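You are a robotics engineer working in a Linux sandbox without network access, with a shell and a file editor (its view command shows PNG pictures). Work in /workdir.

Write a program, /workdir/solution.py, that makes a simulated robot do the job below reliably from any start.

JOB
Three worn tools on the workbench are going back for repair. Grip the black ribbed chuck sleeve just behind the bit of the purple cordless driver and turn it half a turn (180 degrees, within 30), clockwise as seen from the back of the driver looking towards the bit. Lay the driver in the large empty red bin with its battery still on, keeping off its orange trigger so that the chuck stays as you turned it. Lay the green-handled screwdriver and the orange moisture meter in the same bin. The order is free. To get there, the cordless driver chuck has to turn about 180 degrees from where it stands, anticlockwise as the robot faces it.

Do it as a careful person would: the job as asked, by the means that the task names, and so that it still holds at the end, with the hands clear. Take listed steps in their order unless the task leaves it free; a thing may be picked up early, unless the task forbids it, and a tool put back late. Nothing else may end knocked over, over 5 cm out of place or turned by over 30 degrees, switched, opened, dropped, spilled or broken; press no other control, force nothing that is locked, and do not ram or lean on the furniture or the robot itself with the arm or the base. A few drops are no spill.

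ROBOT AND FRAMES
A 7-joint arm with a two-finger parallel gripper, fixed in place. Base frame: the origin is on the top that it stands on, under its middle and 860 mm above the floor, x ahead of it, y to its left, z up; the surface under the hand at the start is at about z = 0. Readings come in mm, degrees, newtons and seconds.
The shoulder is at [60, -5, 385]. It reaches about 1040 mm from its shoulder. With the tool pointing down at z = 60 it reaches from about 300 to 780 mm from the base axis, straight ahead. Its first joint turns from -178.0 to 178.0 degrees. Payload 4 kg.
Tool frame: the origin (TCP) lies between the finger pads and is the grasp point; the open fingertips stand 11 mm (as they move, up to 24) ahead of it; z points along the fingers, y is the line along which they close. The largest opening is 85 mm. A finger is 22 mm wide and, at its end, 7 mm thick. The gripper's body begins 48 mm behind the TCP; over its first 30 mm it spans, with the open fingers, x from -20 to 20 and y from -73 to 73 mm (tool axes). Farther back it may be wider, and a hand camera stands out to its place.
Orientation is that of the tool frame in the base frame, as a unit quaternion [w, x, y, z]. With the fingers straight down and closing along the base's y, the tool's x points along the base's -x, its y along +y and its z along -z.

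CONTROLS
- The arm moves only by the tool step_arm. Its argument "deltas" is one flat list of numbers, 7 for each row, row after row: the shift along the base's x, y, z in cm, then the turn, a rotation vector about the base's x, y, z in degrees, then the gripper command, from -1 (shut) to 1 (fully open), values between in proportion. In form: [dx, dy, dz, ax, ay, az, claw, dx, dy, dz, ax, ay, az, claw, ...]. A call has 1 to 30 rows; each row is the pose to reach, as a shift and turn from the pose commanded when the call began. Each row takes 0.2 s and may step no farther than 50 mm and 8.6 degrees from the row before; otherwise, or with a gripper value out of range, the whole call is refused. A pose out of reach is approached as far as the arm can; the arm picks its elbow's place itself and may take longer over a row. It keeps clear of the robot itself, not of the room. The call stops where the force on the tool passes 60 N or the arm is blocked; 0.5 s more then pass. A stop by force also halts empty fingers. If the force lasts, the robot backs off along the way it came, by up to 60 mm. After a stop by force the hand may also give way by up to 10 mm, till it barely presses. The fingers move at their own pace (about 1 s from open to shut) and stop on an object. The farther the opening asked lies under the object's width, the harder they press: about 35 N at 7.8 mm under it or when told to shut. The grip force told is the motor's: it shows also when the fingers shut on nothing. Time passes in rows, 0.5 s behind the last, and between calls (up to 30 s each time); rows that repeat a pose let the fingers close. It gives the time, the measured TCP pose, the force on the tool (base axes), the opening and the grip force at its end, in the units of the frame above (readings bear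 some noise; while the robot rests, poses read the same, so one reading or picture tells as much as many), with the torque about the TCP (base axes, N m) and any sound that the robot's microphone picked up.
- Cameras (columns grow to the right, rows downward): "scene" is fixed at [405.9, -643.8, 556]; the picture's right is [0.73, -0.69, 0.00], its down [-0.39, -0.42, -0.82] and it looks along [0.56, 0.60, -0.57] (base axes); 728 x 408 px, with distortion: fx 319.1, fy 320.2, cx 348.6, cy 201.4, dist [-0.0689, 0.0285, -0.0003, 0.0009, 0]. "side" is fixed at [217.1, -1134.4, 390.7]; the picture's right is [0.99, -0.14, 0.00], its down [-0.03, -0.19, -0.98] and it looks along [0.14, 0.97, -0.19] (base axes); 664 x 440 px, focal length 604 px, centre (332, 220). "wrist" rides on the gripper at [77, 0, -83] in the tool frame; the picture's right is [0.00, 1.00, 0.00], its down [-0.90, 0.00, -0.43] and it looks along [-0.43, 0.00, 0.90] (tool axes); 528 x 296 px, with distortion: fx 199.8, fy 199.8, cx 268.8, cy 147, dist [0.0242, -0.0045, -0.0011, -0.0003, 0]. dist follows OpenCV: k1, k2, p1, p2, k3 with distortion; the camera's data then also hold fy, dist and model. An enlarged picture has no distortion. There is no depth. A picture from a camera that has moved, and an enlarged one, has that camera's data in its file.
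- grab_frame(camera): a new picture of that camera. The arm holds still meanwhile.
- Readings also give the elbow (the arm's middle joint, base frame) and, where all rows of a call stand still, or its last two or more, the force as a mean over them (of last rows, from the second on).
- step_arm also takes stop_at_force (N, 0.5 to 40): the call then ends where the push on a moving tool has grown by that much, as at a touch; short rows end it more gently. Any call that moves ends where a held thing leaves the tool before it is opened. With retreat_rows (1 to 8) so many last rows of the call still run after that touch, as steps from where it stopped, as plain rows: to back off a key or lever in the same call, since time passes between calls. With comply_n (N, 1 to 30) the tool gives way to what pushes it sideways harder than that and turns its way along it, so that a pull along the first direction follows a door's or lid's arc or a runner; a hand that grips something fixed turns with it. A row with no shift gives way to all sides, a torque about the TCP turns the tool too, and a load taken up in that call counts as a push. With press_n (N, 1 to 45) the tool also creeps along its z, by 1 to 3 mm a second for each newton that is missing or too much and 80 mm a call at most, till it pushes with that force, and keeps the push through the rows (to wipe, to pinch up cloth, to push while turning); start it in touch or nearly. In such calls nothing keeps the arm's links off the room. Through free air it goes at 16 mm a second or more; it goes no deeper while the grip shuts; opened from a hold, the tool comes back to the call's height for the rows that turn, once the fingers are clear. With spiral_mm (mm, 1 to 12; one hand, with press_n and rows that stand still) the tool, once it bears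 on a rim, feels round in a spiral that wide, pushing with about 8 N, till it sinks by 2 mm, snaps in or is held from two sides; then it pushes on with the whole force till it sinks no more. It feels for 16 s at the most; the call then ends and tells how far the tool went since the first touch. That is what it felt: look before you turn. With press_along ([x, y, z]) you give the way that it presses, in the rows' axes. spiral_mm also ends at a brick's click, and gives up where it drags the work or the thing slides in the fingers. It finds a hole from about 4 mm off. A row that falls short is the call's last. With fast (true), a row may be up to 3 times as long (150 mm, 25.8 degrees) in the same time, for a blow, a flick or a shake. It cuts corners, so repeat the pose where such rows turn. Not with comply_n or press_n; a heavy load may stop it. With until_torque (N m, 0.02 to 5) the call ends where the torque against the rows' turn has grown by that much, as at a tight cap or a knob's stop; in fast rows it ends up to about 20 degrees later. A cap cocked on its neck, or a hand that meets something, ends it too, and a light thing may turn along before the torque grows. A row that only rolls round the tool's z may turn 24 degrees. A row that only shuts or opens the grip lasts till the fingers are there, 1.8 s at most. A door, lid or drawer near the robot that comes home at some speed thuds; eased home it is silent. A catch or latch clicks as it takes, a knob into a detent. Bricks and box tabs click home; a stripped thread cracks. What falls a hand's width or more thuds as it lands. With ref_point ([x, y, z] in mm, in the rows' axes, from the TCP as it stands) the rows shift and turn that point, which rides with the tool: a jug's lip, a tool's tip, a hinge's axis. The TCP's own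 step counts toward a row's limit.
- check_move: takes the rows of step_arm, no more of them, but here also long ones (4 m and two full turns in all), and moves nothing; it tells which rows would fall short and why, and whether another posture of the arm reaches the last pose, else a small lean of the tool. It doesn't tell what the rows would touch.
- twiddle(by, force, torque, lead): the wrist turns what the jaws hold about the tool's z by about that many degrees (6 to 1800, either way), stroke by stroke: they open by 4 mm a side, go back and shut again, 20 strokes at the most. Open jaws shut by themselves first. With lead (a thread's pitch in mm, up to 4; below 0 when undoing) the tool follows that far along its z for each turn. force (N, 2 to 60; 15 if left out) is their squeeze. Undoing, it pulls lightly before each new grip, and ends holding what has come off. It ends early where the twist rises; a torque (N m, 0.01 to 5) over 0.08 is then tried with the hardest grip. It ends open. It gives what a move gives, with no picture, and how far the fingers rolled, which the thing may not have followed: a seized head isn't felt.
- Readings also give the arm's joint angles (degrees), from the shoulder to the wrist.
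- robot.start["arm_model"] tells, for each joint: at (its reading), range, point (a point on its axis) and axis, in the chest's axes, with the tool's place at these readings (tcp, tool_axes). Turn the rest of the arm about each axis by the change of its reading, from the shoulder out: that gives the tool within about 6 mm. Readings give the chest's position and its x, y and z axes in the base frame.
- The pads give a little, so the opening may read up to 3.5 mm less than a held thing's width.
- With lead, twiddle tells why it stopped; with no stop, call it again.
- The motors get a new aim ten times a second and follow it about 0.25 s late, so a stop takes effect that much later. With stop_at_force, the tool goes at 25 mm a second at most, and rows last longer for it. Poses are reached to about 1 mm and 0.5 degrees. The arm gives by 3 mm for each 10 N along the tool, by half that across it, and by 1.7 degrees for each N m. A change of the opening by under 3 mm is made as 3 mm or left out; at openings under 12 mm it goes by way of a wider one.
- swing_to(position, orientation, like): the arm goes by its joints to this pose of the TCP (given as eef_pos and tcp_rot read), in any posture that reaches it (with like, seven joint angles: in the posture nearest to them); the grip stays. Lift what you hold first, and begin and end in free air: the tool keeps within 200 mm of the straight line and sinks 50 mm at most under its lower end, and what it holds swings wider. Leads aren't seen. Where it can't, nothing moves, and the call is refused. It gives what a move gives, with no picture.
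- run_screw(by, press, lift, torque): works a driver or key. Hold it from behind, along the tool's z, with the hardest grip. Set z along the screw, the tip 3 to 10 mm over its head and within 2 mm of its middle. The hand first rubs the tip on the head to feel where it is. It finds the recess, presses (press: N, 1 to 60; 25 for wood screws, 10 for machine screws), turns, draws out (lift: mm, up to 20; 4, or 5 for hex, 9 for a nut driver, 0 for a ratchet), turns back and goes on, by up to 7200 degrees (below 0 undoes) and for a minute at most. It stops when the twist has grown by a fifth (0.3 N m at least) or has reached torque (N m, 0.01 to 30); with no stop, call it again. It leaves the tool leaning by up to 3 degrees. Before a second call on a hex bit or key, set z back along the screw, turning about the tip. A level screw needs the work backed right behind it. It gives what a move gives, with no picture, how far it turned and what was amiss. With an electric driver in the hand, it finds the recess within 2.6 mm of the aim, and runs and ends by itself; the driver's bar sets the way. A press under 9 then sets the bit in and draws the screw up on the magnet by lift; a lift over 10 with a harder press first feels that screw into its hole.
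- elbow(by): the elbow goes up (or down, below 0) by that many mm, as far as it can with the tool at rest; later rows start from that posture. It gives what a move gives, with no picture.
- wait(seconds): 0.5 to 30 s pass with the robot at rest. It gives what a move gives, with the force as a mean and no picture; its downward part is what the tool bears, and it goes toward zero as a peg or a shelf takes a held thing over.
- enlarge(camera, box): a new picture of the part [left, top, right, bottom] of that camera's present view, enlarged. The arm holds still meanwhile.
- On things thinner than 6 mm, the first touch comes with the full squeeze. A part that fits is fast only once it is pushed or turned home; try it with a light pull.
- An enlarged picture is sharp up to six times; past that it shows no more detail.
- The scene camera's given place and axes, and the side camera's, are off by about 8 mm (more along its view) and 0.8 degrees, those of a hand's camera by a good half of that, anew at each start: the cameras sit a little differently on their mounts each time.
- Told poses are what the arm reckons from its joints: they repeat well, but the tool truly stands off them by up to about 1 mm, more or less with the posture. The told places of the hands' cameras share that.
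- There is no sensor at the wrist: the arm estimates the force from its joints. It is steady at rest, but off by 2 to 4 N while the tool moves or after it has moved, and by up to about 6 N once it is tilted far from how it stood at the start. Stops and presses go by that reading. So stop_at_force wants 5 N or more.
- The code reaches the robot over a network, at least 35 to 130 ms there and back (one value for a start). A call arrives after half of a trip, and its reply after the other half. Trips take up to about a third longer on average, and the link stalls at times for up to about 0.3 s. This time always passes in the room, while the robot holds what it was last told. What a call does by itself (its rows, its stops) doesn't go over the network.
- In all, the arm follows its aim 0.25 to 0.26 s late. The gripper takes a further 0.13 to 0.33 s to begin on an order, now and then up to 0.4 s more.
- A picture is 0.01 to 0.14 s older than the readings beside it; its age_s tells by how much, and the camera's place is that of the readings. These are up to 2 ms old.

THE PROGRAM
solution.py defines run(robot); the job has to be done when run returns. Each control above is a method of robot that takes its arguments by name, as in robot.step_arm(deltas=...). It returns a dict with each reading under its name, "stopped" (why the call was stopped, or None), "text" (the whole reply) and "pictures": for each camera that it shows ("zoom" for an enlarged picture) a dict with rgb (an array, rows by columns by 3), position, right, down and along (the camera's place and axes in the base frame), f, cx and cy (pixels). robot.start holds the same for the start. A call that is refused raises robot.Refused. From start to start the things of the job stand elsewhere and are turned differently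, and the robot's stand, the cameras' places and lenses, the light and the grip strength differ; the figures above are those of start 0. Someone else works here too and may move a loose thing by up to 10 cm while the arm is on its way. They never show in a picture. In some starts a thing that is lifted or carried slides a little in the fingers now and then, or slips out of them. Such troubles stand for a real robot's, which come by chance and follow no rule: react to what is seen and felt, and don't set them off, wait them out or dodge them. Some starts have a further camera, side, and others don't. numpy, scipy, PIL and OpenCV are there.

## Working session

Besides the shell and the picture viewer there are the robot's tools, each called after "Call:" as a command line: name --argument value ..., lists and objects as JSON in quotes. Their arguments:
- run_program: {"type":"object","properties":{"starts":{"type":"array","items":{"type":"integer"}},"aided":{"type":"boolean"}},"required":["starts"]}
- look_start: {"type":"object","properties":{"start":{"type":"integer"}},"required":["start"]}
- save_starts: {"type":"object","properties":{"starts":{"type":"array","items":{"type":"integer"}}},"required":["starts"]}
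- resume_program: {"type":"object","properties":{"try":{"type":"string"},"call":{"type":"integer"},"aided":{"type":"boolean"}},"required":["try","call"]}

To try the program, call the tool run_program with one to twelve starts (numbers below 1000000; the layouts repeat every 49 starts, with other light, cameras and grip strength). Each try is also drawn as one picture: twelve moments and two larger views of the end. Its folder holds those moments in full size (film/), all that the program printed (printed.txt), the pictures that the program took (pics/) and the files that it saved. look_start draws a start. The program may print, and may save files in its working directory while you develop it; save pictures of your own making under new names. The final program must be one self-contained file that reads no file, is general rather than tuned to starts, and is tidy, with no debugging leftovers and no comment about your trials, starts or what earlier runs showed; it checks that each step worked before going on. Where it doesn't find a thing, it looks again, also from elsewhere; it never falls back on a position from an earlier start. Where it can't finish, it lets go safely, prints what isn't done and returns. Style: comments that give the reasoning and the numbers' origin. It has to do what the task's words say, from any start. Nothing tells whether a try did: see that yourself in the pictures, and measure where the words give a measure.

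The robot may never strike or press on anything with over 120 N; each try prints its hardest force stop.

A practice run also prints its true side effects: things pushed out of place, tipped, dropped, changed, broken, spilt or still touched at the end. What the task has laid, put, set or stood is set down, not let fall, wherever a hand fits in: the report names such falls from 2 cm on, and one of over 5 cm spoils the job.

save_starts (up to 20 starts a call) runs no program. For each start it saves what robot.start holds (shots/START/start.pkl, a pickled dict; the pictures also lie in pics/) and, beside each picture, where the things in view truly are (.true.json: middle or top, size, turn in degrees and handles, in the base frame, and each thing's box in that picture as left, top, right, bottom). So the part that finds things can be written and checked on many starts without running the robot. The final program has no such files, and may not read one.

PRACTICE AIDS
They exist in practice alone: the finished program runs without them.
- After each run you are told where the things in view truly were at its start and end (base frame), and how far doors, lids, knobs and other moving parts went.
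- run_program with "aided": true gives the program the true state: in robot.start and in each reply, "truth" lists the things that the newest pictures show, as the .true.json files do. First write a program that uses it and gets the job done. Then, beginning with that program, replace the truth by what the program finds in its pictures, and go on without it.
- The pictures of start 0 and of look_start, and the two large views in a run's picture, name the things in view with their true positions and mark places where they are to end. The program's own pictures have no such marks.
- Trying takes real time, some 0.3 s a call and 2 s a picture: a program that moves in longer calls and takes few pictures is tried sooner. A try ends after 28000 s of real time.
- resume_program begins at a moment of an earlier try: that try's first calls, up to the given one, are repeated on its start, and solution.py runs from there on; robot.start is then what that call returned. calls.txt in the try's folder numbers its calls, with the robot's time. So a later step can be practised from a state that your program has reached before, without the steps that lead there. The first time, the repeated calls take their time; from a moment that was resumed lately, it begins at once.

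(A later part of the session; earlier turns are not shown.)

```bash
cd /workdir && ls && wc -l src/* && ls runs | tail -20 && cat src/i_job.py
```

```text
dev
pics
runs
shots
solution.py
src
start0
  132 src/a_geometry.py
  119 src/b_view.py
   45 src/c_models.py
  156 src/d_fit.py
  202 src/e_map.py
  191 src/f_arm.py
  125 src/g_room.py
  362 src/h_plan.py
  479 src/i_job.py
 1811 total
023_start11
023_start4
023_start7
024_start7
025_start1
025_start10
025_start16
025_start24
025_start3
025_start35
025_start37
025_start5
025_start7
025_start9
026_start0
026_start10
026_start11
026_start3
026_start4
026_start8


# ------------------------------------------------------------------------------------------
# The job
# ------------------------------------------------------------------------------------------

TOOLS = LIGHT + ("driver",)
HALF_TURN = 180
WORST = -20         # the map draws furniture some 15 mm too large, so guarded moves may try down to this
CREEP = 0.6         # mm a row, or 3 mm/s: the battery is only a push fit, and a jerky slide tugs it off
# The camera's height for a close look, which has the whole thing in the picture, and its middle.
CLOSE_LOOK = {"bin": (420, (0, 0, 0)), "driver": (340, (45, 10, 0)),
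              "meter": (300, (0, 0, 0)), "screwdriver": (300, (50, 0, 0))}


class Stuck(Exception):
    """The job cannot be finished."""


class Job:
    """Each step is chosen from where the things are seen to lie, so a step that fails, or a thing
    that is moved or slips, just leads to another look and another step."""

    def __init__(self, robot):
        self.arm = Arm(robot)
        self.first_view = self.arm.view(robot.start["pictures"]["wrist"])
        self.poses, self.bench, self.lookouts = {}, None, []
        self.fresh = set()          # the things looked at since the hand was last among them
        self.doubted = {}           # poses that a look from just above did not bear out
        self.put_in = set()         # the things that the hand has set down in the bin
        self.turned = 0.0           # how far the chuck has been turned
        self.home = None            # where the bin stood before it was pulled
        self.work_place = self.packing = self.planned_from = self.ready_at = None
        self.most_burden = MOST_BURDEN
        self.held = self.shut_at = None

    @property
    def room(self):
        return Room(self.bench, dict(self.poses))

    # ---- Looking -------------------------------------------------------------------------

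    def view_from(self, way, out, side=0):
        self.arm.travel(*camera_over(SHOULDER + out * heading(way), 470, side))
        return self.arm.look()

    def view_over(self, name):
        """A close picture, with the thing a little above its middle, away from the fingers.
        Nearer in, the wrist goes beside the camera: behind it, it would be straight, or cramped."""
        height, middle = CLOSE_LOOK[name]
        spot = placed(middle, self.poses[name])
        way = bearing(spot - SHOULDER)
        bend = posture(*camera_over(spot - 0.12 * height * heading(way), height))[5]
        side = 0 if bend > 18 else np.copysign(80, wrap(attitude(self.arm.R)[0] - way))
        self.arm.travel(*camera_over(spot - 0.12 * height * heading(way + side), height, side))
        return self.arm.look()

    def locate(self, name, views, least_seen=0.6):
        """The thing's pose in these pictures, or None."""
        last = self.poses.get(name)
        if name != "bin":
            return find(views, name, self.height_of(name), last, least_seen)
        pose = find([self.behind_tools(view) for view in views], name, 0, last, least_seen / 2)
        if pose is not None and last is not None and abs(wrap(pose[2] - last[2])) > 90:
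            pose = compose(pose, (0, 0, 180))            # it looks the same both ways round
        return pose

    def glimpse(self, name, view):
        """The same for a picture from so near that it shows only a part of the thing, which is
        therefore only looked for about where it should be."""
        view = self.behind_tools(view) if name == "bin" else view
        score, pose = settle([view], name, self.poses[name], self.height_of(name), 0.015)
        return pose if score > LIKELY else None

    def behind_tools(self, view):
        return view.behind([placed(part, self.poses[tool]) + self.height_of(tool) * Z
                            for tool in TOOLS if tool in self.poses for part in SOLIDS[tool]])

    def height_of(self, name):
        if self.held and self.held.name == name:
            return max(self.arm.p[2] - self.held.tool((0, 0, 0))[0][2], 0)
        return self.room.base(name) if {name, "bin"} <= set(self.poses) else 0

    def survey(self):
        """Find the four things and map the bench between them."""
        arm, views = self.arm, [self.first_view]
        start = bearing(arm.p - SHOULDER)
        arm.swing(*camera_over(SHOULDER + 620 * heading(start), 470))
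        for aside in (0, -35, 35, -70, 70, -105, 105):           # a picture spans some 80 degrees
            views.append(self.view_from(np.clip(start + aside, -165, 165), 620))
            learn_wood(arm.camera, views)
            self.find_missing(views[-2:], ("bin", "driver"))
            if len(self.poses) == 2:
                break
        else:
            raise Stuck("the bin and the driver were not both seen")
        # Three arcs over the bench between the two; each spot is then in several pictures.
        ways = [bearing(pose - SHOULDER) for pose in self.poses.values()]
        arc = np.linspace(min(ways) - 20, max(ways) + 22, 7)
        self.lookouts = ([(way, 750, 0) for way in arc[::2]] + [(way, 520, 0) for way in arc[-2::-2]]
                         + [(way, 330, -80) for way in arc[::2]])
        views += [self.view_from(*lookout) for lookout in self.lookouts]
        learn_wood(arm.camera, views)
        calibrate(arm.camera, views)
        self.find_missing(views[1:], LIGHT)
        for name in ("screwdriver", "meter", "driver", "bin"):
            views.append(self.inspect(name))
        self.bench = Bench(views[1:], self.poses)

    def find_missing(self, views, names):
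        for name in names:
            pose = None if name in self.poses else self.locate(name, views)
            if pose is not None:
                self.poses[name] = pose

    def search(self, name):
        """Look all over the bench for a thing, beginning where it was last."""
        ways = [lookout[0] for lookout in self.lookouts]
        last = self.poses.get(name, SHOULDER + 500 * heading(np.mean(ways)))
        near = sorted(self.lookouts, key=lambda l: np.linalg.norm((SHOULDER + l[1] * heading(l[0]) - last)[:2]))
        wider = [(way, out, 0) for way in (min(ways) - 30, max(ways) + 30) for out in (450, 720)]
        for lookout in near + wider:
            pose = self.locate(name, [self.view_from(*lookout)], 0.45)
            if pose is not None:
                return pose
        raise Stuck(f"the {name} is nowhere to be seen")

    def inspect(self, name):
        """Measure a thing's pose from straight above, and note what else has moved nearby."""
        if name not in self.poses:
            self.poses[name] = self.search(name)
        for _ in range(3):
            view = self.view_over(name)
            self.notice(view, name)
            pose = self.locate(name, [view])
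            well_placed = pose is not None and apart(pose, self.poses[name], 0) < 60
            self.poses[name] = self.search(name) if pose is None else pose
            if well_placed:
                break
        self.fresh.add(name)
        return view

    def notice(self, view, subject):
        """Update the other things that this picture shows well.  It shows those in the bin from
        above; from the side only a real move, not a few mm, can be told."""
        for name in (*TOOLS, "bin"):
            if name == subject or name not in self.poses:
                continue
            if tally(view, name, self.poses[name], self.height_of(name))[2] > 0.8:
                pose = self.locate(name, [view])
                within = subject == "bin" and self.room.in_bin(name)
                if pose is None:
                    self.fresh.discard(name)
                elif within or apart(pose, self.poses[name]) > 20:
                    self.poses[name] = pose
                    (self.fresh.add if within else self.fresh.discard)(name)

    # ---- Handling ------------------------------------------------------------------------

    def approach(self, grasp):
        """Bring the open fingers round the thing, after a last look from just above it.
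        Returns the pose that they went for.

        That look shows only part of the thing.  If it differs from the look from higher up, the
        thing may just have been moved; if it does so again at the same pose, the fuller look holds."""
        arm, name, base = self.arm, grasp.name, self.room.base(grasp.name)
        pose = self.poses[name]
        self.fresh.clear()
        p, R = grasp.reach(pose, base)
        arm.opening = grasp.opening
        arm.travel(p + grasp.hover * Z, R)
        seen = self.glimpse(name, arm.look())
        if seen is not None and apart(*(compose(at, (*grasp.spot[:2], 0)) for at in (pose, seen)), 50) < 12:
            pose = seen
        elif name not in self.doubted or apart(self.doubted[name], pose) > 8:
            self.doubted[name] = pose
            raise Trouble(f"the {name} does not show under the hand as it should")
        p, R = grasp.reach(pose, base)
        arm.move([(p + grasp.hover * Z, R), (p, R)], 10, guard=8)
        if abs(arm.gap - grasp.opening) > 3.5:               # a finger that lands on something folds
            raise Trouble(f"a finger met something beside the {name}")
        return pose

    def shut(self, grasp):
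        self.held, self.shut_at = grasp, self.arm.R
        self.arm.grip(0)
        self.check_hold()

    def holding(self):
        """Whether the gap is the held thing's width, give or take the pads' 3.5 mm and a taper."""
        return self.held is not None and abs(self.arm.gap - self.held.width) < min(6, 0.6 * self.held.width + 1)

    def check_hold(self):
        if not self.holding():
            raise Trouble(f"the fingers are {self.arm.gap:.0f} mm apart, which is not the {self.held.name}")

    def check_battery(self):
        """Without its battery the driver would hang askew in the hand, so it is left lying."""
        if self.arm.popped:
            raise Stuck("the battery was heard coming off the driver")

    def release(self, opening):
        """Open the fingers.  Whatever the hand has rolled while it held the chuck, the chuck has too."""
        if self.holding() and self.held.spot[0] > CHUCK[0] - 15 and self.held.name == "driver":
            self.turned += rotvec(self.arm.R @ self.shut_at.T) @ heading(self.poses["driver"][2])
        self.held = None
        self.arm.grip(opening)

    def follow(self, poses, step, guard=None):
        """Move with the held thing, and keep its pose up to date; the bin takes its contents along."""
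        name, room = self.held.name, self.room
        try:
            self.arm.move(poses, step, guard)
        finally:
            self.poses[name] = self.held.thing(self.arm.p, self.arm.R)
            for tool in TOOLS:
                if name == "bin" and room.in_bin(tool):
                    self.poses[tool] = compose(self.poses[name], compose(inverse(room.poses[name]), room.poses[tool]))
        self.check_hold()

    def slide(self, way):
        """Slide the held thing through these poses.  Friction makes 5 N on the driver and 10 N on
        the full bin, so a push of 25 N means that something is in the way."""
        name, room = self.held.name, self.room
        with_driver = name == "driver" or (name == "bin" and room.in_bin("driver"))
        fine = [blend(a, b, share) for a, b in zip(way, way[1:])
                for share in np.linspace(0, 1, int(apart(a, b) / 30) + 2)[1:]]
        if fine:
            self.follow([self.held.reach(pose, room.base(name) + 0.5) for pose in fine],
                        CREEP if with_driver else 10, guard=25)

    def look_in_hand(self):
        """See how the thing sits between the fingers, where it may have slid.  Returns the picture."""
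        view, name = self.arm.look(), self.held.name
        seen = self.glimpse(name, view)
        if seen is not None and apart(seen, self.poses[name]) < 50:
            self.poses[name], self.held = seen, self.held.as_seen(seen, self.arm.p, self.arm.R)
        return view

    def fly(self, target):
        """Lift the held thing and take it over the target, no higher than it must be: 14 mm above
        or 42 beside all that it passes."""
        grasp, room = self.held, self.room
        limit = self.most_burden if grasp.name == "driver" else np.inf
        self.check_battery()
        p, R = grasp.tool(target)
        level, lifts = p[2], np.arange(20, 180, 4)
        path = [drawn_in(*pose, limit) for pose in route((at_height(self.arm.p, level), self.arm.R), (p, R))]
        needed = []
        for p, R in path:
            points = np.vstack([hand_at(p, R, grasp.width), placed(skin_of(grasp.name), grasp.thing(p, R))])
            clear = room.clearance(points + lifts[:, None, None] * Z, grasp.name)
            needed.append(lifts[np.argmax(np.minimum(clear, 42))])
        heights = level + ndimage.maximum_filter1d(needed, 3)
        if self.arm.p[2] < level + 15:
            self.follow([(at_height(self.arm.p, level + 20), self.arm.R)], 8)
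            if self.arm.p[2] < level + 12:
                self.most_burden -= 1
                raise Trouble(f"the arm cannot lift the {grasp.name} this far out")
        path = [drawn_in(at_height(p, z), R, limit) for (p, R), z in zip(path, heights)]
        try:
            self.follow([(at_height(self.arm.p, heights[0]), self.arm.R)] + path, 18)
        except Trouble:
            if not (self.holding() and self.arm.twisted()):
                raise
            self.arm.swing(*path[-1])
            self.follow(path[-1:], 18)

    def lower(self, target):
        """Set the held thing down, feeling for the touch; a touch well above the floor is an obstacle."""
        arm, name = self.arm, self.held.name
        p, R = self.held.tool(target, self.room.floor(target))
        self.follow([(at_height(p, arm.p[2]), R)], 10)
        if arm.attempt([(p + 10 * Z, R)], 10, guard=8) and arm.p[2] > p[2] + 25:
            raise Trouble(f"the {name} met something {arm.p[2] - p[2]:.0f} mm above its place")
        self.check_hold()
        # The driver's 16 N have to pass to the floor; a light thing only has to touch.
        depth, guard = (6, 25) if name == "driver" else (1.5, 7)
        arm.attempt([(p - depth * Z, R)], 3, guard)

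    def carry(self, move):
        """Take a thing to the move's target.  If something is amiss on the way, it goes back."""
        grasp, name = move.grasp, move.grasp.name
        self.poses[name] = self.approach(grasp)
        self.shut(grasp)
        self.put_in.discard(name)
        self.look_in_hand()
        self.slide([self.poses[name]] + move.way[1:])
        origin, bound_for_bin = self.poses[name], self.room.floor(move.target) > 0
        try:
            self.fly(move.target)
            view = self.look_in_hand()
            if bound_for_bin:
                seen = self.glimpse("bin", view)
                if seen is None or apart(seen, self.poses["bin"]) > 25:
                    raise Trouble("the bin is no longer where it was")
            self.lower(move.target)
        except Trouble:
            if self.holding() and self.height_of(name) > 12:
                self.fly(origin)
                self.lower(origin)
            raise
        self.release(grasp.width + 14)
        self.arm.rise(CRUISE)
        if bound_for_bin:
            self.put_in.add(name)
        self.inspect("bin" if bound_for_bin else name)

    def drag(self, move):
        """Slide the bin by a wall, or the driver by its chuck."""
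        grasp, name = move.grasp, move.grasp.name
        self.approach(grasp)
        if name == "bin" and self.home is None:
            self.home = self.poses[name]
        self.shut(grasp.as_seen(self.poses[name], self.arm.p, self.arm.R))
        self.slide(move.way)
        self.release(grasp.opening)
        self.inspect(name)

    def let_go(self):
        """Set down what is still held, right where it is, and get the hand clear."""
        arm, grasp = self.arm, self.held
        if self.holding() and self.height_of(grasp.name) > 6:
            arm.attempt([(arm.p - self.height_of(grasp.name) * Z, arm.R)], 8, guard=14)
        if grasp:
            self.release(max(grasp.width + 14, arm.gap + 10))
        self.fresh.clear()
        if arm.p[2] < CRUISE:
            arm.attempt([drawn_in(at_height(arm.p, 130 if arm.p[2] < 130 else CRUISE), arm.R)], 20)

    # ---- The steps -----------------------------------------------------------------------

    @staticmethod
    def possible(move, what):
        if move.score < WORST:
            raise Trouble(f"there is no room to {what}")
        return move

    def fetch_bin(self):
        """Pull the bin to where it can be filled, or first clear its way of one thing."""
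        room, pose = self.room, self.poses["bin"]
        if self.planned_from is None or apart(pose, self.planned_from) > 15:
            _, self.work_place, packing = plan_work_place(
                room, [self.packing] if self.put_in else PACKINGS, self.most_burden)
            if packing is None:
                raise Stuck("there is no place where the arm can fill the bin")
            self.packing, self.planned_from = packing, pose
        for name in in_the_way(room, self.work_place):
            if name not in self.fresh:
                self.inspect(name)
            else:
                self.carry(self.possible(plan_parking(room, name, self.work_place, self.packing), f"move the {name}"))
            return
        if apart(self.planned_from, self.work_place) > 1:
            self.drag(self.possible(plan_bin_slide(room, self.work_place), "grip the bin"))
        if apart(self.poses["bin"], self.work_place) < 25:
            self.ready_at = self.poses["bin"]

    def lay_light(self, name):
        """Lay it in its slot; if no one grip serves at both ends, set it down in between."""
        room = self.room
        move = plan_carry(room, name, slots_for(name, room.poses["bin"], self.packing))
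        if move.score < GOOD - 3:
            detour = plan_parking(room, name, room.poses["bin"], self.packing)
            move = detour if detour.score > move.score + 4 else move
        self.carry(self.possible(move, f"grip the {name}"))

    def fetch_driver(self):
        self.drag(self.possible(plan_drag(self.room), "pull the driver nearer"))

    def turn_chuck(self):
        """Grip the sleeve from above and roll the hand about its axis, stroke by stroke."""
        score, grasp, limits = plan_strokes(self.room)
        self.possible(Move(score, grasp, None, None), "turn the chuck")
        pose = self.poses["driver"] = self.approach(grasp)
        at = 0

        def roll_to(degrees):
            self.arm.move([rolled(grasp, pose, a) for a in np.linspace(at, degrees, 7)[1:]], 16, guard=25)
            return degrees

        for left in range(int((abs(HALF_TURN - self.turned) - 3) / (limits[1] - limits[0])) + 1, 0, -1):
            by = (HALF_TURN - self.turned) / left
            at = roll_to((sum(limits) - by) / 2)
            self.shut(grasp)
            at = roll_to(at + by)
            self.check_hold()
            self.release(grasp.opening)
        roll_to(0)
        self.inspect("driver")

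    def lay_driver(self):
        room = self.room
        slot = roomiest(room, "driver", compose(room.poses["bin"], self.packing["driver"]), 3, 3, 2, 2)
        move = plan_carry(room, "driver", [slot], self.most_burden)
        if move.score < 0:
            self.ready_at = self.planned_from = None         # another place for the bin may help
        self.carry(self.possible(move, "lift the driver"))

    def return_bin(self):
        """Push the bin back.  Up to 20 mm short of where it stood keeps it off its neighbours."""
        room = self.room
        yaw = room.poses["bin"][2] if abs(wrap(room.poses["bin"][2] - self.home[2])) < 10 else self.home[2]
        aim = np.r_[self.home[:2], yaw] - 6 * heading(bearing(self.home - SHOULDER))
        end = roomiest(room, "bin", aim, 5, 2, skip=[name for name in TOOLS if room.in_bin(name)])
        self.drag(self.possible(plan_bin_slide(room, end), "push the bin back"))

    # ---- What is done, and what comes next -----------------------------------------------

    def laid(self, name):
        """Whether the thing has been set down in the bin, leaving room for those still to come."""
        room = self.room
        if name not in self.put_in or not room.in_bin(name):
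            return False
        points = placed(skin_of(name), room.poses[name]) + BIN_FLOOR * Z
        return all(room.distance(points, other, compose(room.poses["bin"], self.packing[other])) > 2
                   for other in TOOLS if not room.in_bin(other))

    def bin_is_home(self):
        """Within 50 mm and 30 degrees of where it stood, less what a look may be off."""
        return self.home is None or (apart(self.home, self.poses["bin"], 0) < 35
                                     and abs(wrap(self.home[2] - self.poses["bin"][2])) < 20)

    def next_step(self):
        """The thing to look at first and the step to take; or None, when all is done."""
        self.check_battery()
        waiting = [name for name in TOOLS if not self.laid(name)]
        if not waiting:
            return None if self.bin_is_home() else ("bin", self.return_bin)
        if self.ready_at is None or apart(self.poses["bin"], self.ready_at) > 20:
            return "bin", self.fetch_bin
        if waiting[0] in LIGHT:
            return waiting[0], functools.partial(self.lay_light, waiting[0])
        if radius(self.poses["driver"]) > HANDY:
            return "driver", self.fetch_driver
        return "driver", self.turn_chuck if abs(self.turned - HALF_TURN) > 10 else self.lay_driver

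    def work(self, next_step, most_steps, most_troubles):
        for _ in range(most_steps):
            step = next_step()
            if step is None:
                return
            try:
                if step[0] in self.fresh:
                    step[1]()
                else:
                    self.inspect(step[0])
            except (Trouble, self.arm.robot.Refused) as trouble:
                print(f"Looking again: {trouble}.")
                self.let_go()
                most_troubles -= 1
                if most_troubles < 0:
                    raise Stuck("too many steps went wrong") from trouble
        raise Stuck("the steps brought no progress")

    def undone(self):
        left = [f"the {name} is not laid in the bin" for name in TOOLS
                if name not in self.put_in or not self.room.in_bin(name)]
        if abs(self.turned - HALF_TURN) > 10:
            left.append(f"the chuck is turned by {self.turned:.0f} of {HALF_TURN} degrees")
        if self.arm.popped:
            left.append("the battery is off")
        if not self.bin_is_home():
            left.append("the bin is not back in its place")
        return left


def run(robot):
    job = Job(robot)
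    try:
        job.survey()
        job.work(job.next_step, 70, 14)
    except (Stuck, Trouble, robot.Refused) as reason:
        print(f"Giving up: {reason}.")
        with contextlib.suppress(Stuck, Trouble, robot.Refused):
            job.let_go()
            job.work(lambda: None if job.bin_is_home() else ("bin", job.return_bin), 6, 2)
    left = job.undone()
    print("Not done: " + "; ".join(left) + "." if left else "Done: the chuck is turned and all three tools lie in the bin.")
```

```bash
cd /workdir && cat src/f_arm.py src/h_plan.py
```

```text
# ------------------------------------------------------------------------------------------
# The arm
# ------------------------------------------------------------------------------------------

UPPER_ARM, FOREARM, WRIST_TO_TCP = 420.8, 314.4, 309.5      # from the arm model's joint axes
LONGEST = 720       # shoulder to wrist: the elbow is still bent by 23 degrees
NEAREST = 255       # wrist to first axis: the elbow is still short of its stop
MOST_BURDEN = 33.7  # N m: the shoulder gives way at about 35
CRUISE = 200        # the hand passes over all that stands on the bench (up to 120 high)
LOOKOUT = 360       # ... and over its back wall (305), before anything is known


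def wrist_of(p, R):
    return p - WRIST_TO_TCP * R[:, 2]


def posture(p, R):
    """Joint angles for this tool pose, with the elbow straight up."""
    reach = wrist_of(p, R) - SHOULDER
    span = np.linalg.norm(reach)

    def corner(a, b, opposite):
        return np.degrees(np.arccos(np.clip((a * a + b * b - opposite ** 2) / (2 * a * b), -1, 1)))

    elbow = 180 - corner(UPPER_ARM, FOREARM, span)
    shoulder = np.degrees(np.arccos(reach[2] / span)) - corner(UPPER_ARM, span, FOREARM)
    M = (turn(Z, bearing(reach)) @ turn(Y, shoulder + elbow)).T @ R * (-1, -1, 1)
    twist, bend, spin = -bearing(M[:, 2]), np.degrees(np.arccos(min(M[2, 2], 1))), -bearing(M[2] * (-1, 1, 1))
    if abs(twist) > 90:                                      # the wrist bends the other way
        twist, bend, spin = wrap(twist + 180), -bend, wrap(spin + 180)
    return np.array([bearing(reach), shoulder, 0, elbow, twist, bend, spin])


def burden(p, R):
    """The shoulder's torque with the driver in the hand.  The arm weighs like 19.4 N at the elbow,
    as much at the wrist and 10 N at the TCP; the driver adds 16 N."""
    way, shoulder = posture(p, R)[:2]
    elbow_out = UPPER_ARM * np.sin(np.radians(shoulder))
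    return (19.4 * (elbow_out + radius(wrist_of(p, R))) + 26 * (p - SHOULDER) @ heading(way)) / 1000


def too_far(p, R):
    return np.linalg.norm(wrist_of(p, R) - SHOULDER) > LONGEST


def within_reach(p, R):
    """Whether the arm gets there with some 20 degrees to spare in its last joint."""
    if too_far(p, R) or radius(wrist_of(p, R)) < NEAREST:
        return False
    joints = posture(p, R)
    return max(abs(joints[6]), abs(wrap(attitude(R)[0] - joints[0]))) < 152


def drawn_in(p, R, most_burden=np.inf):
    """The pose, moved straight towards or away from the arm as far as reach and load demand."""
    wrist = wrist_of(p, R)
    outward = heading(bearing(wrist - SHOULDER))
    p = p + max(NEAREST - radius(wrist), 0) * outward
    while (too_far(p, R) or burden(p, R) > most_burden) and radius(wrist_of(p, R)) > NEAREST:
        p = p - 2 * outward
    return p, R


def attitude(R):
    """The azimuth, lean and roll for which hand() gives this orientation."""
    return (bearing((-R[1, 1], R[0, 1])), np.degrees(np.arctan2(R[2, 0], -R[2, 2])),
            -np.degrees(np.arcsin(R[2, 1])))


def route(start, end):
    """Tool poses about 25 mm apart that go evenly in the wrist's bearing and radius and in the
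    hand's attitude to that bearing, so that the last joint never winds up."""
    def polar(p, R):
        way = bearing(wrist_of(p, R) - SHOULDER)
        azimuth, lean, roll = attitude(R)
        return np.array([way, radius(wrist_of(p, R)), p[2], wrap(azimuth - way), lean, roll])

    a, b = polar(*start), polar(*end)
    count = int(max(abs(b - a) * (10, 1, 1, 3, 5, 5)) / 25) + 2      # mm of motion for each unit
    poses = []
    for way, out, height, azimuth, lean, roll in np.linspace(a, b, count):
        R = hand(way + azimuth, lean, roll)
        x, y, _ = SHOULDER + out * heading(way) + WRIST_TO_TCP * R[:, 2]
        poses.append((np.array([x, y, height]), R))
    return poses


def at_height(p, height):
    return np.array([p[0], p[1], height])


def camera_over(spot, height, side=0):
    """The tool pose that holds the camera over this spot, looking straight down, with the top of
    its picture turned by `side` degrees from straight outward."""
    R = hand(bearing(spot - SHOULDER[:len(spot)]) + side, 25.5)      # its tilt on the hand
    return drawn_in(at_height(spot, height) - R @ (77, 0, -83), R)


class Arm:
    """The robot's controls.  Rows are worked out from the measured pose, which takes up any sag."""

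    def __init__(self, robot):
        self.robot, self.camera = robot, Camera()
        self.opening = 85.0
        self.popped = False         # the sound of a push fit coming apart
        self.read(robot.start)

    def read(self, reply):
        self.p, self.R = np.array(reply["eef_pos"], float), from_quaternion(reply["tcp_rot"])
        self.gap, self.joints = reply["finger_gap"], np.array(reply["joint angles"], float)
        self.popped |= any("heard" in line and "pop" in line for line in reply.get("text", "").splitlines())

    def claw(self):
        return float(np.clip(self.opening / 42.5 - 1, -1, 1))

    def attempt(self, poses, step=40.0, guard=None):
        """Go straight through these tool poses, `step` mm a row, or till the push has grown by
        `guard` N.  Returns why the arm stopped short, or None."""
        rows, (p0, R0) = [], (self.p, self.R)
        for p, R in poses:
            swing = rotvec(R @ R0.T)
            # Turns are slowed in step with shifts, since a degree moves the wrist by 5 mm.
            count = int(max(np.linalg.norm(p - p0) / step, np.linalg.norm(swing) / min(step / 3, 8.4))) + 1
            rows += [(p0 + (p - p0) * k / count, from_rotvec(swing * k / count) @ R0)
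                     for k in range(1, count + 1)]
            p0, R0 = p, R
        rows.append(rows[-1])
        options, (p0, R0) = {"stop_at_force": guard} if guard else {}, (self.p, self.R)
        for first in range(0, len(rows), 30):
            batch = rows[first:first + 30]
            deltas = [np.r_[(p - p0) / 10, rotvec(R @ R0.T), self.claw()] for p, R in batch]
            reply = self.robot.step_arm(deltas=np.ravel(deltas).tolist(), **options)
            self.read(reply)
            if reply["stopped"] or "out of reach" in reply["text"]:
                return reply["stopped"] or "the pose was out of reach"
            p0, R0 = batch[-1]
        return None

    def move(self, poses, step=40.0, guard=None):
        why = self.attempt(poses, step, guard)
        if why:
            raise Trouble(f"the arm stopped at {self.p.round()}: {why}")

    def twisted(self):
        """Whether the wrist has flipped over, as it may where it is straight, or the elbow has swung
        far out.  Either soon brings a joint to its stop."""
        return max(abs(self.joints - posture(self.p, self.R))[[2, 6]] / (70, 100)) > 1

    def rise(self, height):
        """Straight up while the hand may be among things, and only then inward if reach demands.
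        Should a joint meet its stop, it will do to have got well above them."""
        if self.p[2] < height - 5:
            low = [drawn_in(at_height(self.p, 130), self.R)] if self.p[2] < 130 < height else []
            why = self.attempt(low + [drawn_in(at_height(self.p, height), self.R)], 30)
            if why and self.p[2] < 170:
                raise Trouble(f"the hand cannot rise: {why}")

    def swing(self, p, R):
        """Go by the joints into the elbow-up posture.  Such a move may sink by 50 mm."""
        self.rise(LOOKOUT)
        p, R = drawn_in(at_height(p, max(p[2], LOOKOUT)), R)
        try:
            self.read(self.robot.swing_to(position=p.tolist(), like=posture(p, R).tolist(),
                                          orientation=np.roll(Rotation.from_matrix(R).as_quat(), 1).tolist()))
        except self.robot.Refused:
            self.move([drawn_in(*pose) for pose in route((self.p, self.R), (p, R))])

    def travel(self, p, R):
        """Take the empty hand over everything to this pose."""
        self.rise(CRUISE)
        over = drawn_in(at_height(p, max(p[2], CRUISE)), R)
        way = [drawn_in(*pose) for pose in route((self.p, self.R), over)[1:]]
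        if self.twisted() or self.attempt(way, 45) or self.twisted():
            self.swing(*over)
            self.move([over])
        if p[2] < CRUISE:
            self.move([drawn_in(p, R)], 25)

    def grip(self, opening):
        """Move the fingers alone; returns the gap at which they end."""
        self.opening = opening
        self.read(self.robot.step_arm(deltas=[0, 0, 0, 0, 0, 0, self.claw()] * 4))
        return self.gap

    def view(self, picture):
        return View(self.camera, picture, self.p, self.R, self.gap)

    def look(self):
        return self.view(self.robot.grab_frame(camera="wrist")["pictures"]["wrist"])


# ------------------------------------------------------------------------------------------
# Plans.  A plan's score is its least clearance in mm, less a little for whatever is awkward.
# ------------------------------------------------------------------------------------------

ENOUGH = 25.0       # more clearance than this brings nothing
GOOD = 8.0          # a score that leaves twice the error of a close look
LIGHT = ("screwdriver", "meter")
HANDY = 695         # the farthest that an upright hand gets at the driver's handle, with 25 to spare


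class Grasp(collections.namedtuple("Grasp", "name spot back azimuth lean width opening hover")):
    """How the hand holds a thing, in the thing's frame.  The TCP stays `back` mm behind `spot`;
    `hover` mm higher the open fingers just clear the thing."""

    def tool(self, pose, base=0, roll=0):
        """The tool pose for the thing lying at this pose, with the fingertips 3 mm up at least."""
        R = hand(pose[2] + self.azimuth, self.lean, roll)
        p = placed(self.spot, pose) - self.back * R[:, 2]
        lowest = p[2] + R[2, 2] * tip_ahead(self.width) - abs(R[2, :2]) @ (11, self.width / 2 + 7)
        return p + (base + max(0, 3 - lowest)) * Z, R

    def reach(self, pose, base=0):
        """The same, but rolled towards the arm by up to 12 degrees where it is too far otherwise."""
        p, R = self.tool(pose, base)
        inward = -np.sign(R[:, 1] @ (p - SHOULDER))
        for roll in range(1, 13):
            if not too_far(p, R):
                break
            p, R = self.tool(pose, base, inward * roll)
        return p, R

    def thing(self, p, R):
        """The pose of the thing held so, for the tool at this pose."""
        x, y, _ = p + self.back * R[:, 2]
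        return compose((x, y, attitude(R)[0] - self.azimuth), (-self.spot[0], -self.spot[1], 0))

    def as_seen(self, pose, p, R):
        """The grasp as it really is, if the thing is at this pose and the tool at that one."""
        x, y, _ = placed(p + self.back * R[:, 2], inverse(pose))
        return self._replace(spot=(x, y, self.spot[2]), azimuth=wrap(attitude(R)[0] - pose[2]))


def grasps(name, spot, back, line, leans, *sizes):
    """Grasps across a part that runs along `line`, with the camera on either side.  The leans
    count positive where the wrist goes back along that line."""
    return [Grasp(name, spot, back, line + flip, -lean if flip else lean, *sizes)
            for lean in leans for flip in (0, 180)]


# The first spot of each thing is near its balance point, the others are for when that one is
# hemmed in.  The leans stop where the palm would meet the meter's upright switch or the driver's
# foot.  On the driver's handle the pads stay 25 mm and more from the trigger.
GRASPS = {
    "screwdriver": [grasp for opening in (54, 44) for x in (15, -8, 34) for grasp in
                    grasps("screwdriver", (x, 0, 15), 10, 0, (0, 13, -13, 26, -26, 38, -38), 32, opening, 42)],
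    "meter": [grasp for opening in (76, 66) for x, back in ((8, 25), (24, 35), (38, 38), (-10, 5)) for grasp in
              grasps("meter", (x, 0, 15), 10, 0, sorted({0, min(back, 13), -13, back, -26, -38}, key=abs),
                     56, opening, 36)],
    "driver": grasps("driver", (0, -2, 34), 3, 84, (0, 12, -12, 19, -24), 44, 72, 60),
}
CHUCK = (110, *CHUCK_AXIS)       # the middle of the ribbed sleeve
CHUCK_GRASPS = grasps("driver", CHUCK, 8, 0, (0, -10, 10, -20, 20, -30), 39, 57, 50)

# Three ways of lying flat in the bin, side by side, with room for the fingers: found by
# maximising the least gap, in the bin's frame.  Each also serves turned by half a turn.
PACKINGS = [
    {"driver": (-70, 3, 1), "meter": (59, 11, 44), "screwdriver": (47, -109, 55)},
    {"driver": (-73, 4, 0), "meter": (63, 26, 19), "screwdriver": (93, -47, 225)},
    {"driver": (-73, 4, -1), "meter": (74, -17, 270), "screwdriver": (19, -109, 90)},
    {"driver": (-73, 5, 0), "meter": (76, -93, 41), "screwdriver": (45, -23, 54)},
]
PACKINGS += [{name: compose((0, 0, 180), slot) for name, slot in packing.items()} for packing in PACKINGS]

# Take with `grasp`, slide through the poses of `way`, and (if there is one) carry to `target`.
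Move = collections.namedtuple("Move", "score grasp way target")
NO_MOVE = Move(-FAR, None, None, None)


def best_of(moves):
    return max(moves, key=lambda move: move.score, default=NO_MOVE)


def ease(room, grasp, pose, most_roll=0, opening=None):
    """The score of the hand being at the thing, were that at this pose.  Little play for the
    fingers spoils it too: with 5 mm a side it can just be good."""
    p, R = grasp.reach(pose, room.base(grasp.name, pose))
    roll = abs(attitude(R)[2])
    if roll > most_roll + 0.5 or not within_reach(p, R):
        return -FAR
    play = (grasp.opening - grasp.width) / 2 - roll / 4       # between an open finger and the thing
    clear = min(room.clearance(hand_at(p, R, opening or grasp.opening), grasp.name), 6 * (play - 3.5))
    off_balance = abs(grasp.spot[0] - GRASPS[grasp.name][0].spot[0]) if grasp.name in LIGHT else 0
    return min(clear, ENOUGH) - 0.1 * abs(grasp.lean) - 0.8 * roll - 0.25 * off_balance


def shifts(pose, step, count, swivel=0, turns=0):
    """A grid of poses around this one: `count` steps each way and `turns` swivels each way."""
    grid = np.mgrid[-count:count + 1, -count:count + 1, -turns:turns + 1]
    return pose + np.moveaxis(grid, 0, -1) * (step, step, swivel)


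def slide_room(room, name, poses, *skip):
    """The clearance at poses to which the thing is slid.  Where it lies may be tight through no
    fault of the way, so the way only has to widen from there, by 1 mm in 5."""
    start = room.poses[name]
    tight = max(ENOUGH - room.room_for(name, [start], *skip)[0], 0)
    grace = np.maximum([tight - 0.2 * apart(start, pose) for pose in poses], 0)
    return np.minimum(room.room_for(name, poses, *skip) + grace, ENOUGH)


def straight_slides(room, name, ends, *skip):
    """For each end pose, the least clearance on the straight way there."""
    return np.min([slide_room(room, name, [blend(room.poses[name], end, share) for end in ends], *skip)
                   for share in np.linspace(1, 0, 7, endpoint=False)], 0)


class WaysOut:
    """The widest ways along the bench to poses at which a thing can be lifted.  The driver has
    to come nearer, often turning as it goes; a light thing only out from under the driver's bit."""

    TOLL = 0.25 * np.linalg.norm(np.mgrid[-1:2, -1:2, -1:2], axis=0)      # keeps the ways short

    def __init__(self, room, name):
        def headroom(poses):
            lifted = np.min([room.room_for(name, poses, lift=lift) for lift in (10, 20, 30)], 0)
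            return np.where(lifted < room.room_for(name, poses) - 3, lifted, ENOUGH)

        pose = room.poses[name]
        if name == "driver":
            self.grid = shifts(pose, 13, 13, 8, 12)
        else:
            self.grid = shifts(pose, 12, 0 if headroom([pose])[0] > GOOD else 8)
        self.start = tuple(np.array(self.grid.shape[:3]) // 2)
        out = radius(np.moveaxis(self.grid, -1, 0))
        allowed = room.bench.inland(self.grid) >= min(60, room.bench.inland(pose) - 1)
        if name == "driver":
            allowed &= (out > min(radius(pose), 570) - 40) & (out < max(radius(pose) + 1, HANDY))
        clear = np.full(allowed.shape, -np.inf)
        clear[allowed] = slide_room(room, name, self.grid[allowed])
        self.width = np.full(allowed.shape, -FAR)
        self.width[self.start] = ENOUGH
        for _ in range(2 * len(clear)):
            onward = ndimage.grey_dilation(self.width, structure=-self.TOLL, mode="constant", cval=-FAR)
            self.width = np.maximum(self.width, np.minimum(onward, clear))
        cells = np.argwhere(self.width > -GOOD)
        scores = self.width[tuple(cells.T)]
        if name != "driver":
            scores = np.minimum(scores, headroom(self.grid[tuple(cells.T)]))
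        self.ends = [(scores[k], tuple(cells[k])) for k in np.argsort(-scores)]

    def way_to(self, cell):
        width, way = np.pad(self.width, 1, constant_values=-np.inf), [self.grid[cell]]
        while cell != self.start:
            around = width[tuple(slice(k, k + 3) for k in cell)] - self.TOLL
            around[around + self.TOLL <= self.width[cell]] = -np.inf
            cell = tuple(np.add(cell, np.unravel_index(around.argmax(), around.shape)) - 1)
            way.append(self.grid[cell])
        return way[::-1]


def plan_carry(room, name, targets, most_burden=MOST_BURDEN, ways=None):
    """The best way of taking the thing from where it lies to one of these poses."""
    def bearable(grasp, pose):
        # The first test only saves time: a degree of lean gains less than 2.5 mm.
        return name != "driver" or (radius(pose) < 595 + 2.5 * abs(grasp.lean)
                                    and burden(*grasp.tool(pose)) <= most_burden)

    best, ways = NO_MOVE, ways or WaysOut(room, name)
    for grasp, target in itertools.product(GRASPS[name], targets):
        if not bearable(grasp, target):
            continue
        # In the bin the fingers open by just 7 mm a side, and their place is known better.
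        score = ease(room, grasp, target, opening=grasp.width + 14) + 4
        if score > best.score:
            score = min(score, ease(room, grasp, room.poses[name], 12))
        ends = itertools.takewhile(lambda end: min(score, end[0]) > best.score, ways.ends)
        for sliding, cell in itertools.islice((end for end in ends if bearable(grasp, ways.grid[end[1]])), 5):
            way = ways.way_to(cell)
            holding = min(ease(room, grasp, pose, 12, grasp.width) for pose in way[::-3])
            best = best_of([best, Move(min(score, sliding, holding), grasp, way, target)])
    return best


def slots_for(name, bin_pose, packing):
    """Where the thing may lie in the bin; the meter fits either way round."""
    slot = compose(bin_pose, packing[name])
    return [slot, compose(slot, (4, 0, 180))] if name == "meter" else [slot]


def roomiest(room, name, pose, step, count, swivel=0, turns=0, skip=()):
    """The pose near this one at which the thing is farthest from everything else."""
    poses = shifts(pose, step, count, swivel, turns).reshape(-1, 3)
    clear = np.minimum(room.room_for(name, poses, *skip), ENOUGH)
    return poses[np.argmax(clear - [0.15 * apart(pose, other) for other in poses])]


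def rolled(grasp, pose, degrees):
    """The tool pose on the chuck, rolled clockwise about its axis as seen from the back."""
    about, middle = turn(heading(pose[2]), degrees), placed(CHUCK, pose)
    p, R = grasp.tool(pose)
    return middle + about @ (p - middle), about @ R


def plan_strokes(room):
    """A grasp of the chuck and the range (low, high) of roll that is free for it.  Beyond 30
    degrees the open fingers' knuckles would come near the bench and the trigger."""
    pose, best = room.poses["driver"], (-FAR, None, None)
    for grasp in CHUCK_GRASPS:
        free = {}
        for degrees in range(-30, 31, 10):
            p, R = rolled(grasp, pose, degrees)
            free[degrees] = room.clearance(hand_at(p, R, grasp.opening), "driver") if within_reach(p, R) else -FAR
        for low, high in itertools.product(range(-30, 1, 10), range(0, 31, 10)):
            if high - low >= 30:
                clear = min(ENOUGH, *(value for degrees, value in free.items() if low <= degrees <= high))
                score = clear - 0.2 * abs(grasp.lean) - 0.25 * (60 - high + low)
                best = max(best, (score, grasp, (low, high)), key=lambda plan: plan[0])
    return best


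def plan_drag(room):
    """Pull the driver by its chuck till the handle is within reach.  It trails like a caster, so
    it keeps its bearing best if it is pulled along the line from its balance point to the chuck."""
    pose, ends, askew = room.poses["driver"], [], []
    for degrees in range(-40, 41, 10):
        way = heading(pose[2] + bearing(CHUCK) + degrees)
        for length in range(10, 330, 5):
            if radius(pose + length * way) <= HANDY - 10:
                ends.append(pose + length * way)
                askew.append(0.2 * abs(degrees))
                break
    if not ends:
        return NO_MOVE
    scores = straight_slides(room, "driver", ends) - askew
    end = ends[np.argmax(scores)]
    return best_of(Move(min(max(scores), ease(room, grasp, pose, 8), ease(room, grasp, end)), grasp, [pose, end], None)
                   for grasp in CHUCK_GRASPS)


def plan_bin_slide(room, end):
    """A grip on one of the bin's walls for sliding it to this pose.  The bin keeps its bearing
    best if the way runs through the grip and the middle of its weight (3 N, the driver 16 N)."""
    pose = room.poses["bin"]
    inside = {name: compose(inverse(pose), room.poses[name]) for name in GRASPS if room.in_bin(name)}
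    middle = inside["driver"][:2] * 16 / 22 if "driver" in inside else np.zeros(2)
    way = heading(bearing(end - pose) - pose[2])
    after = room.having({"bin": end, **{name: compose(end, place) for name, place in inside.items()}})
    moves = []
    for side in range(4):
        out, across = heading(90 * side), heading(90 * side + 90)
        wall, half = BIN_HALF[side % 2] - BIN_WALL / 2, BIN_HALF[1 - side % 2] - 30
        for along in np.linspace(-half, half, 13):
            spot = wall * out + along * across + (BIN_RIM - 8) * Z
            offset = abs(np.cross(way, spot - (*middle, 0))[2])
            for grasp in grasps("bin", tuple(spot), 14, 90 * side + 90, (0, 15, -15), BIN_WALL, 30, 34):
                score = ease(room, grasp, pose, 12)
                if score > -FAR:
                    score = min(score, ease(after, grasp, end, 12))
                    moves.append(Move(score - offset * (0.2 if "driver" in inside else 0.1), grasp, [pose, end], None))
    return best_of(moves)


def corridor(room, end):
    """The bin's outline along its way to this pose."""
    return [("bin's outline", blend(room.poses["bin"], end, share)) for share in np.linspace(0, 1, 7)]


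def in_the_way(room, end):
    """The light things that the bin would touch on its way here, or leave no room to grip."""
    names = []
    for name in LIGHT:
        points = placed(skin_of(name), room.poses[name])
        gaps = [room.distance(points, *solid) for solid in corridor(room, end)]
        there = room.having({"bin": end})
        if apart(room.poses["bin"], end) > 1 and not room.in_bin(name) and (
                min(gaps) < min(gaps[0] - 2, 15)
                or gaps[-1] < 50 and max(ease(there, grasp, room.poses[name], 12) for grasp in GRASPS[name]) < 12):
            names.append(name)
    return names


def packed(room, packing, *names):
    """The room with these things in their slots."""
    return room.having({name: compose(room.poses["bin"], packing[name]) for name in names})


def plan_parking(room, name, bin_end, packing):
    """Put a light thing on bare bench, out of the bin's way, where it is easy to take to its slot."""
    pose, inland = room.poses[name], room.bench.inland
    later = packed(room.having({"bin": bin_end}), packing, *LIGHT[:LIGHT.index(name)])
    spots = np.array([spot for spot in shifts(pose, 30, 14, 30, 6)[:, :, 1:].reshape(-1, 3)
                      if 260 < radius(spot) < 690 and inland(spot) > 60
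                      and inland(placed(skin_of(name)[::20], spot)).min() > 25])
    clear = np.minimum(room.reserving(corridor(room, bin_end)).room_for(name, spots), 45)
    best, ways = NO_MOVE, WaysOut(room, name)
    for k in np.argsort([0.02 * apart(pose, spot) for spot in spots] - clear)[:80]:
        move = plan_carry(room, name, [spots[k]], ways=ways)
        if move.score > best.score:
            onward = plan_carry(later.having({name: spots[k]}), name, slots_for(name, bin_end, packing))
            best = best_of([best, move._replace(score=min(move.score, onward.score, clear[k] - 15))])
        if best.score > GOOD + 2:
            break
    return best


def plan_driver(room, slot, most_burden):
    """The score of all that is left to do with the driver, once the light things are in the bin."""
    score = ENOUGH
    if radius(room.poses["driver"]) > HANDY:
        drag = plan_drag(room)
        if drag.grasp is None:
            return -FAR
        score, room = drag.score, room.having({"driver": drag.way[-1]})
    return min(score, plan_strokes(room)[0], plan_carry(room, "driver", [slot], most_burden).score)


def plan_work_place(room, packings, most_burden):
    """Where the bin has to stand while it is filled, and how it is to be packed.

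    The shoulder cannot hold the driver as far out as the bin mostly stands, so the bin is pulled
    in by as little as serves, and pushed back afterwards."""
    pose, inland = room.poses["bin"], room.bench.inland
    most_burden -= 0.4        # 8 mm, for the bin may not end just where it was meant to

    def serves(end, packing):
        slots = {name: compose(end, slot) for name, slot in packing.items()}
        return (min(inland(slot) for slot in slots.values()) > 25 and radius(slots["driver"]) < 650
                and any(burden(*grasp.tool(slots["driver"])) < most_burden for grasp in GRASPS["driver"])
                and all(any(within_reach(*grasp.tool(slots[name])) for grasp in GRASPS[name][:6]) for name in LIGHT))

    def outcome(end, packing, to_beat):
        there, scores, parked = room.having({"bin": end}), [2 * GOOD], in_the_way(room, end)
        for name in LIGHT:
            if not room.in_bin(name) and name not in parked:      # at worst it is gripped anew on the way
                scores.append(max(plan_carry(there, name, slots_for(name, end, packing)).score, GOOD))
            there = packed(there, packing, name)
        if min(scores) > to_beat:
            scores.append(plan_driver(there, compose(end, packing["driver"]), most_burden))
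        return min(scores)

    # With its middle 110 mm behind the edge, the bin stands firm wherever the driver lies in it.
    ends = np.array([pose] + [end for end in shifts(pose, 14, 28).reshape(-1, 3)
                              if 480 < radius(end) < 690 and 110 < inland(end) < 230])
    merit = straight_slides(room, "bin", ends, *(name for name in GRASPS if name in LIGHT or room.in_bin(name)))
    merit += 0.05 * np.minimum(inland(ends), 150) - 0.02 * np.linalg.norm(ends - pose, axis=1)
    merit -= [2 * len(in_the_way(room, end)) for end in ends]
    merit[0] += 5             # best of all if it can stay
    # For each packing: the best place as such, and two that leave the driver more room on the bench.
    options = set()
    for number, packing in enumerate(packings):
        for bias in (0, -0.3 * inland(ends), -0.3 * inland(ends) + 0.1 * radius(ends.T)):
            serving = (k for k in np.argsort(-merit - bias) if serves(ends[k], packing))
            options.update((k, number) for k in itertools.islice(serving, 1))
    best = -np.inf, None, None
    for k, number in sorted(options, key=lambda option: -merit[option[0]]):
        if merit[k] + 2 * GOOD < best[0] + 2:
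            break
        total = merit[k] + outcome(ends[k], packings[number], best[0] - merit[k])
        best = max(best, (total, ends[k], packings[number]), key=lambda plan: plan[0])
    return best
```

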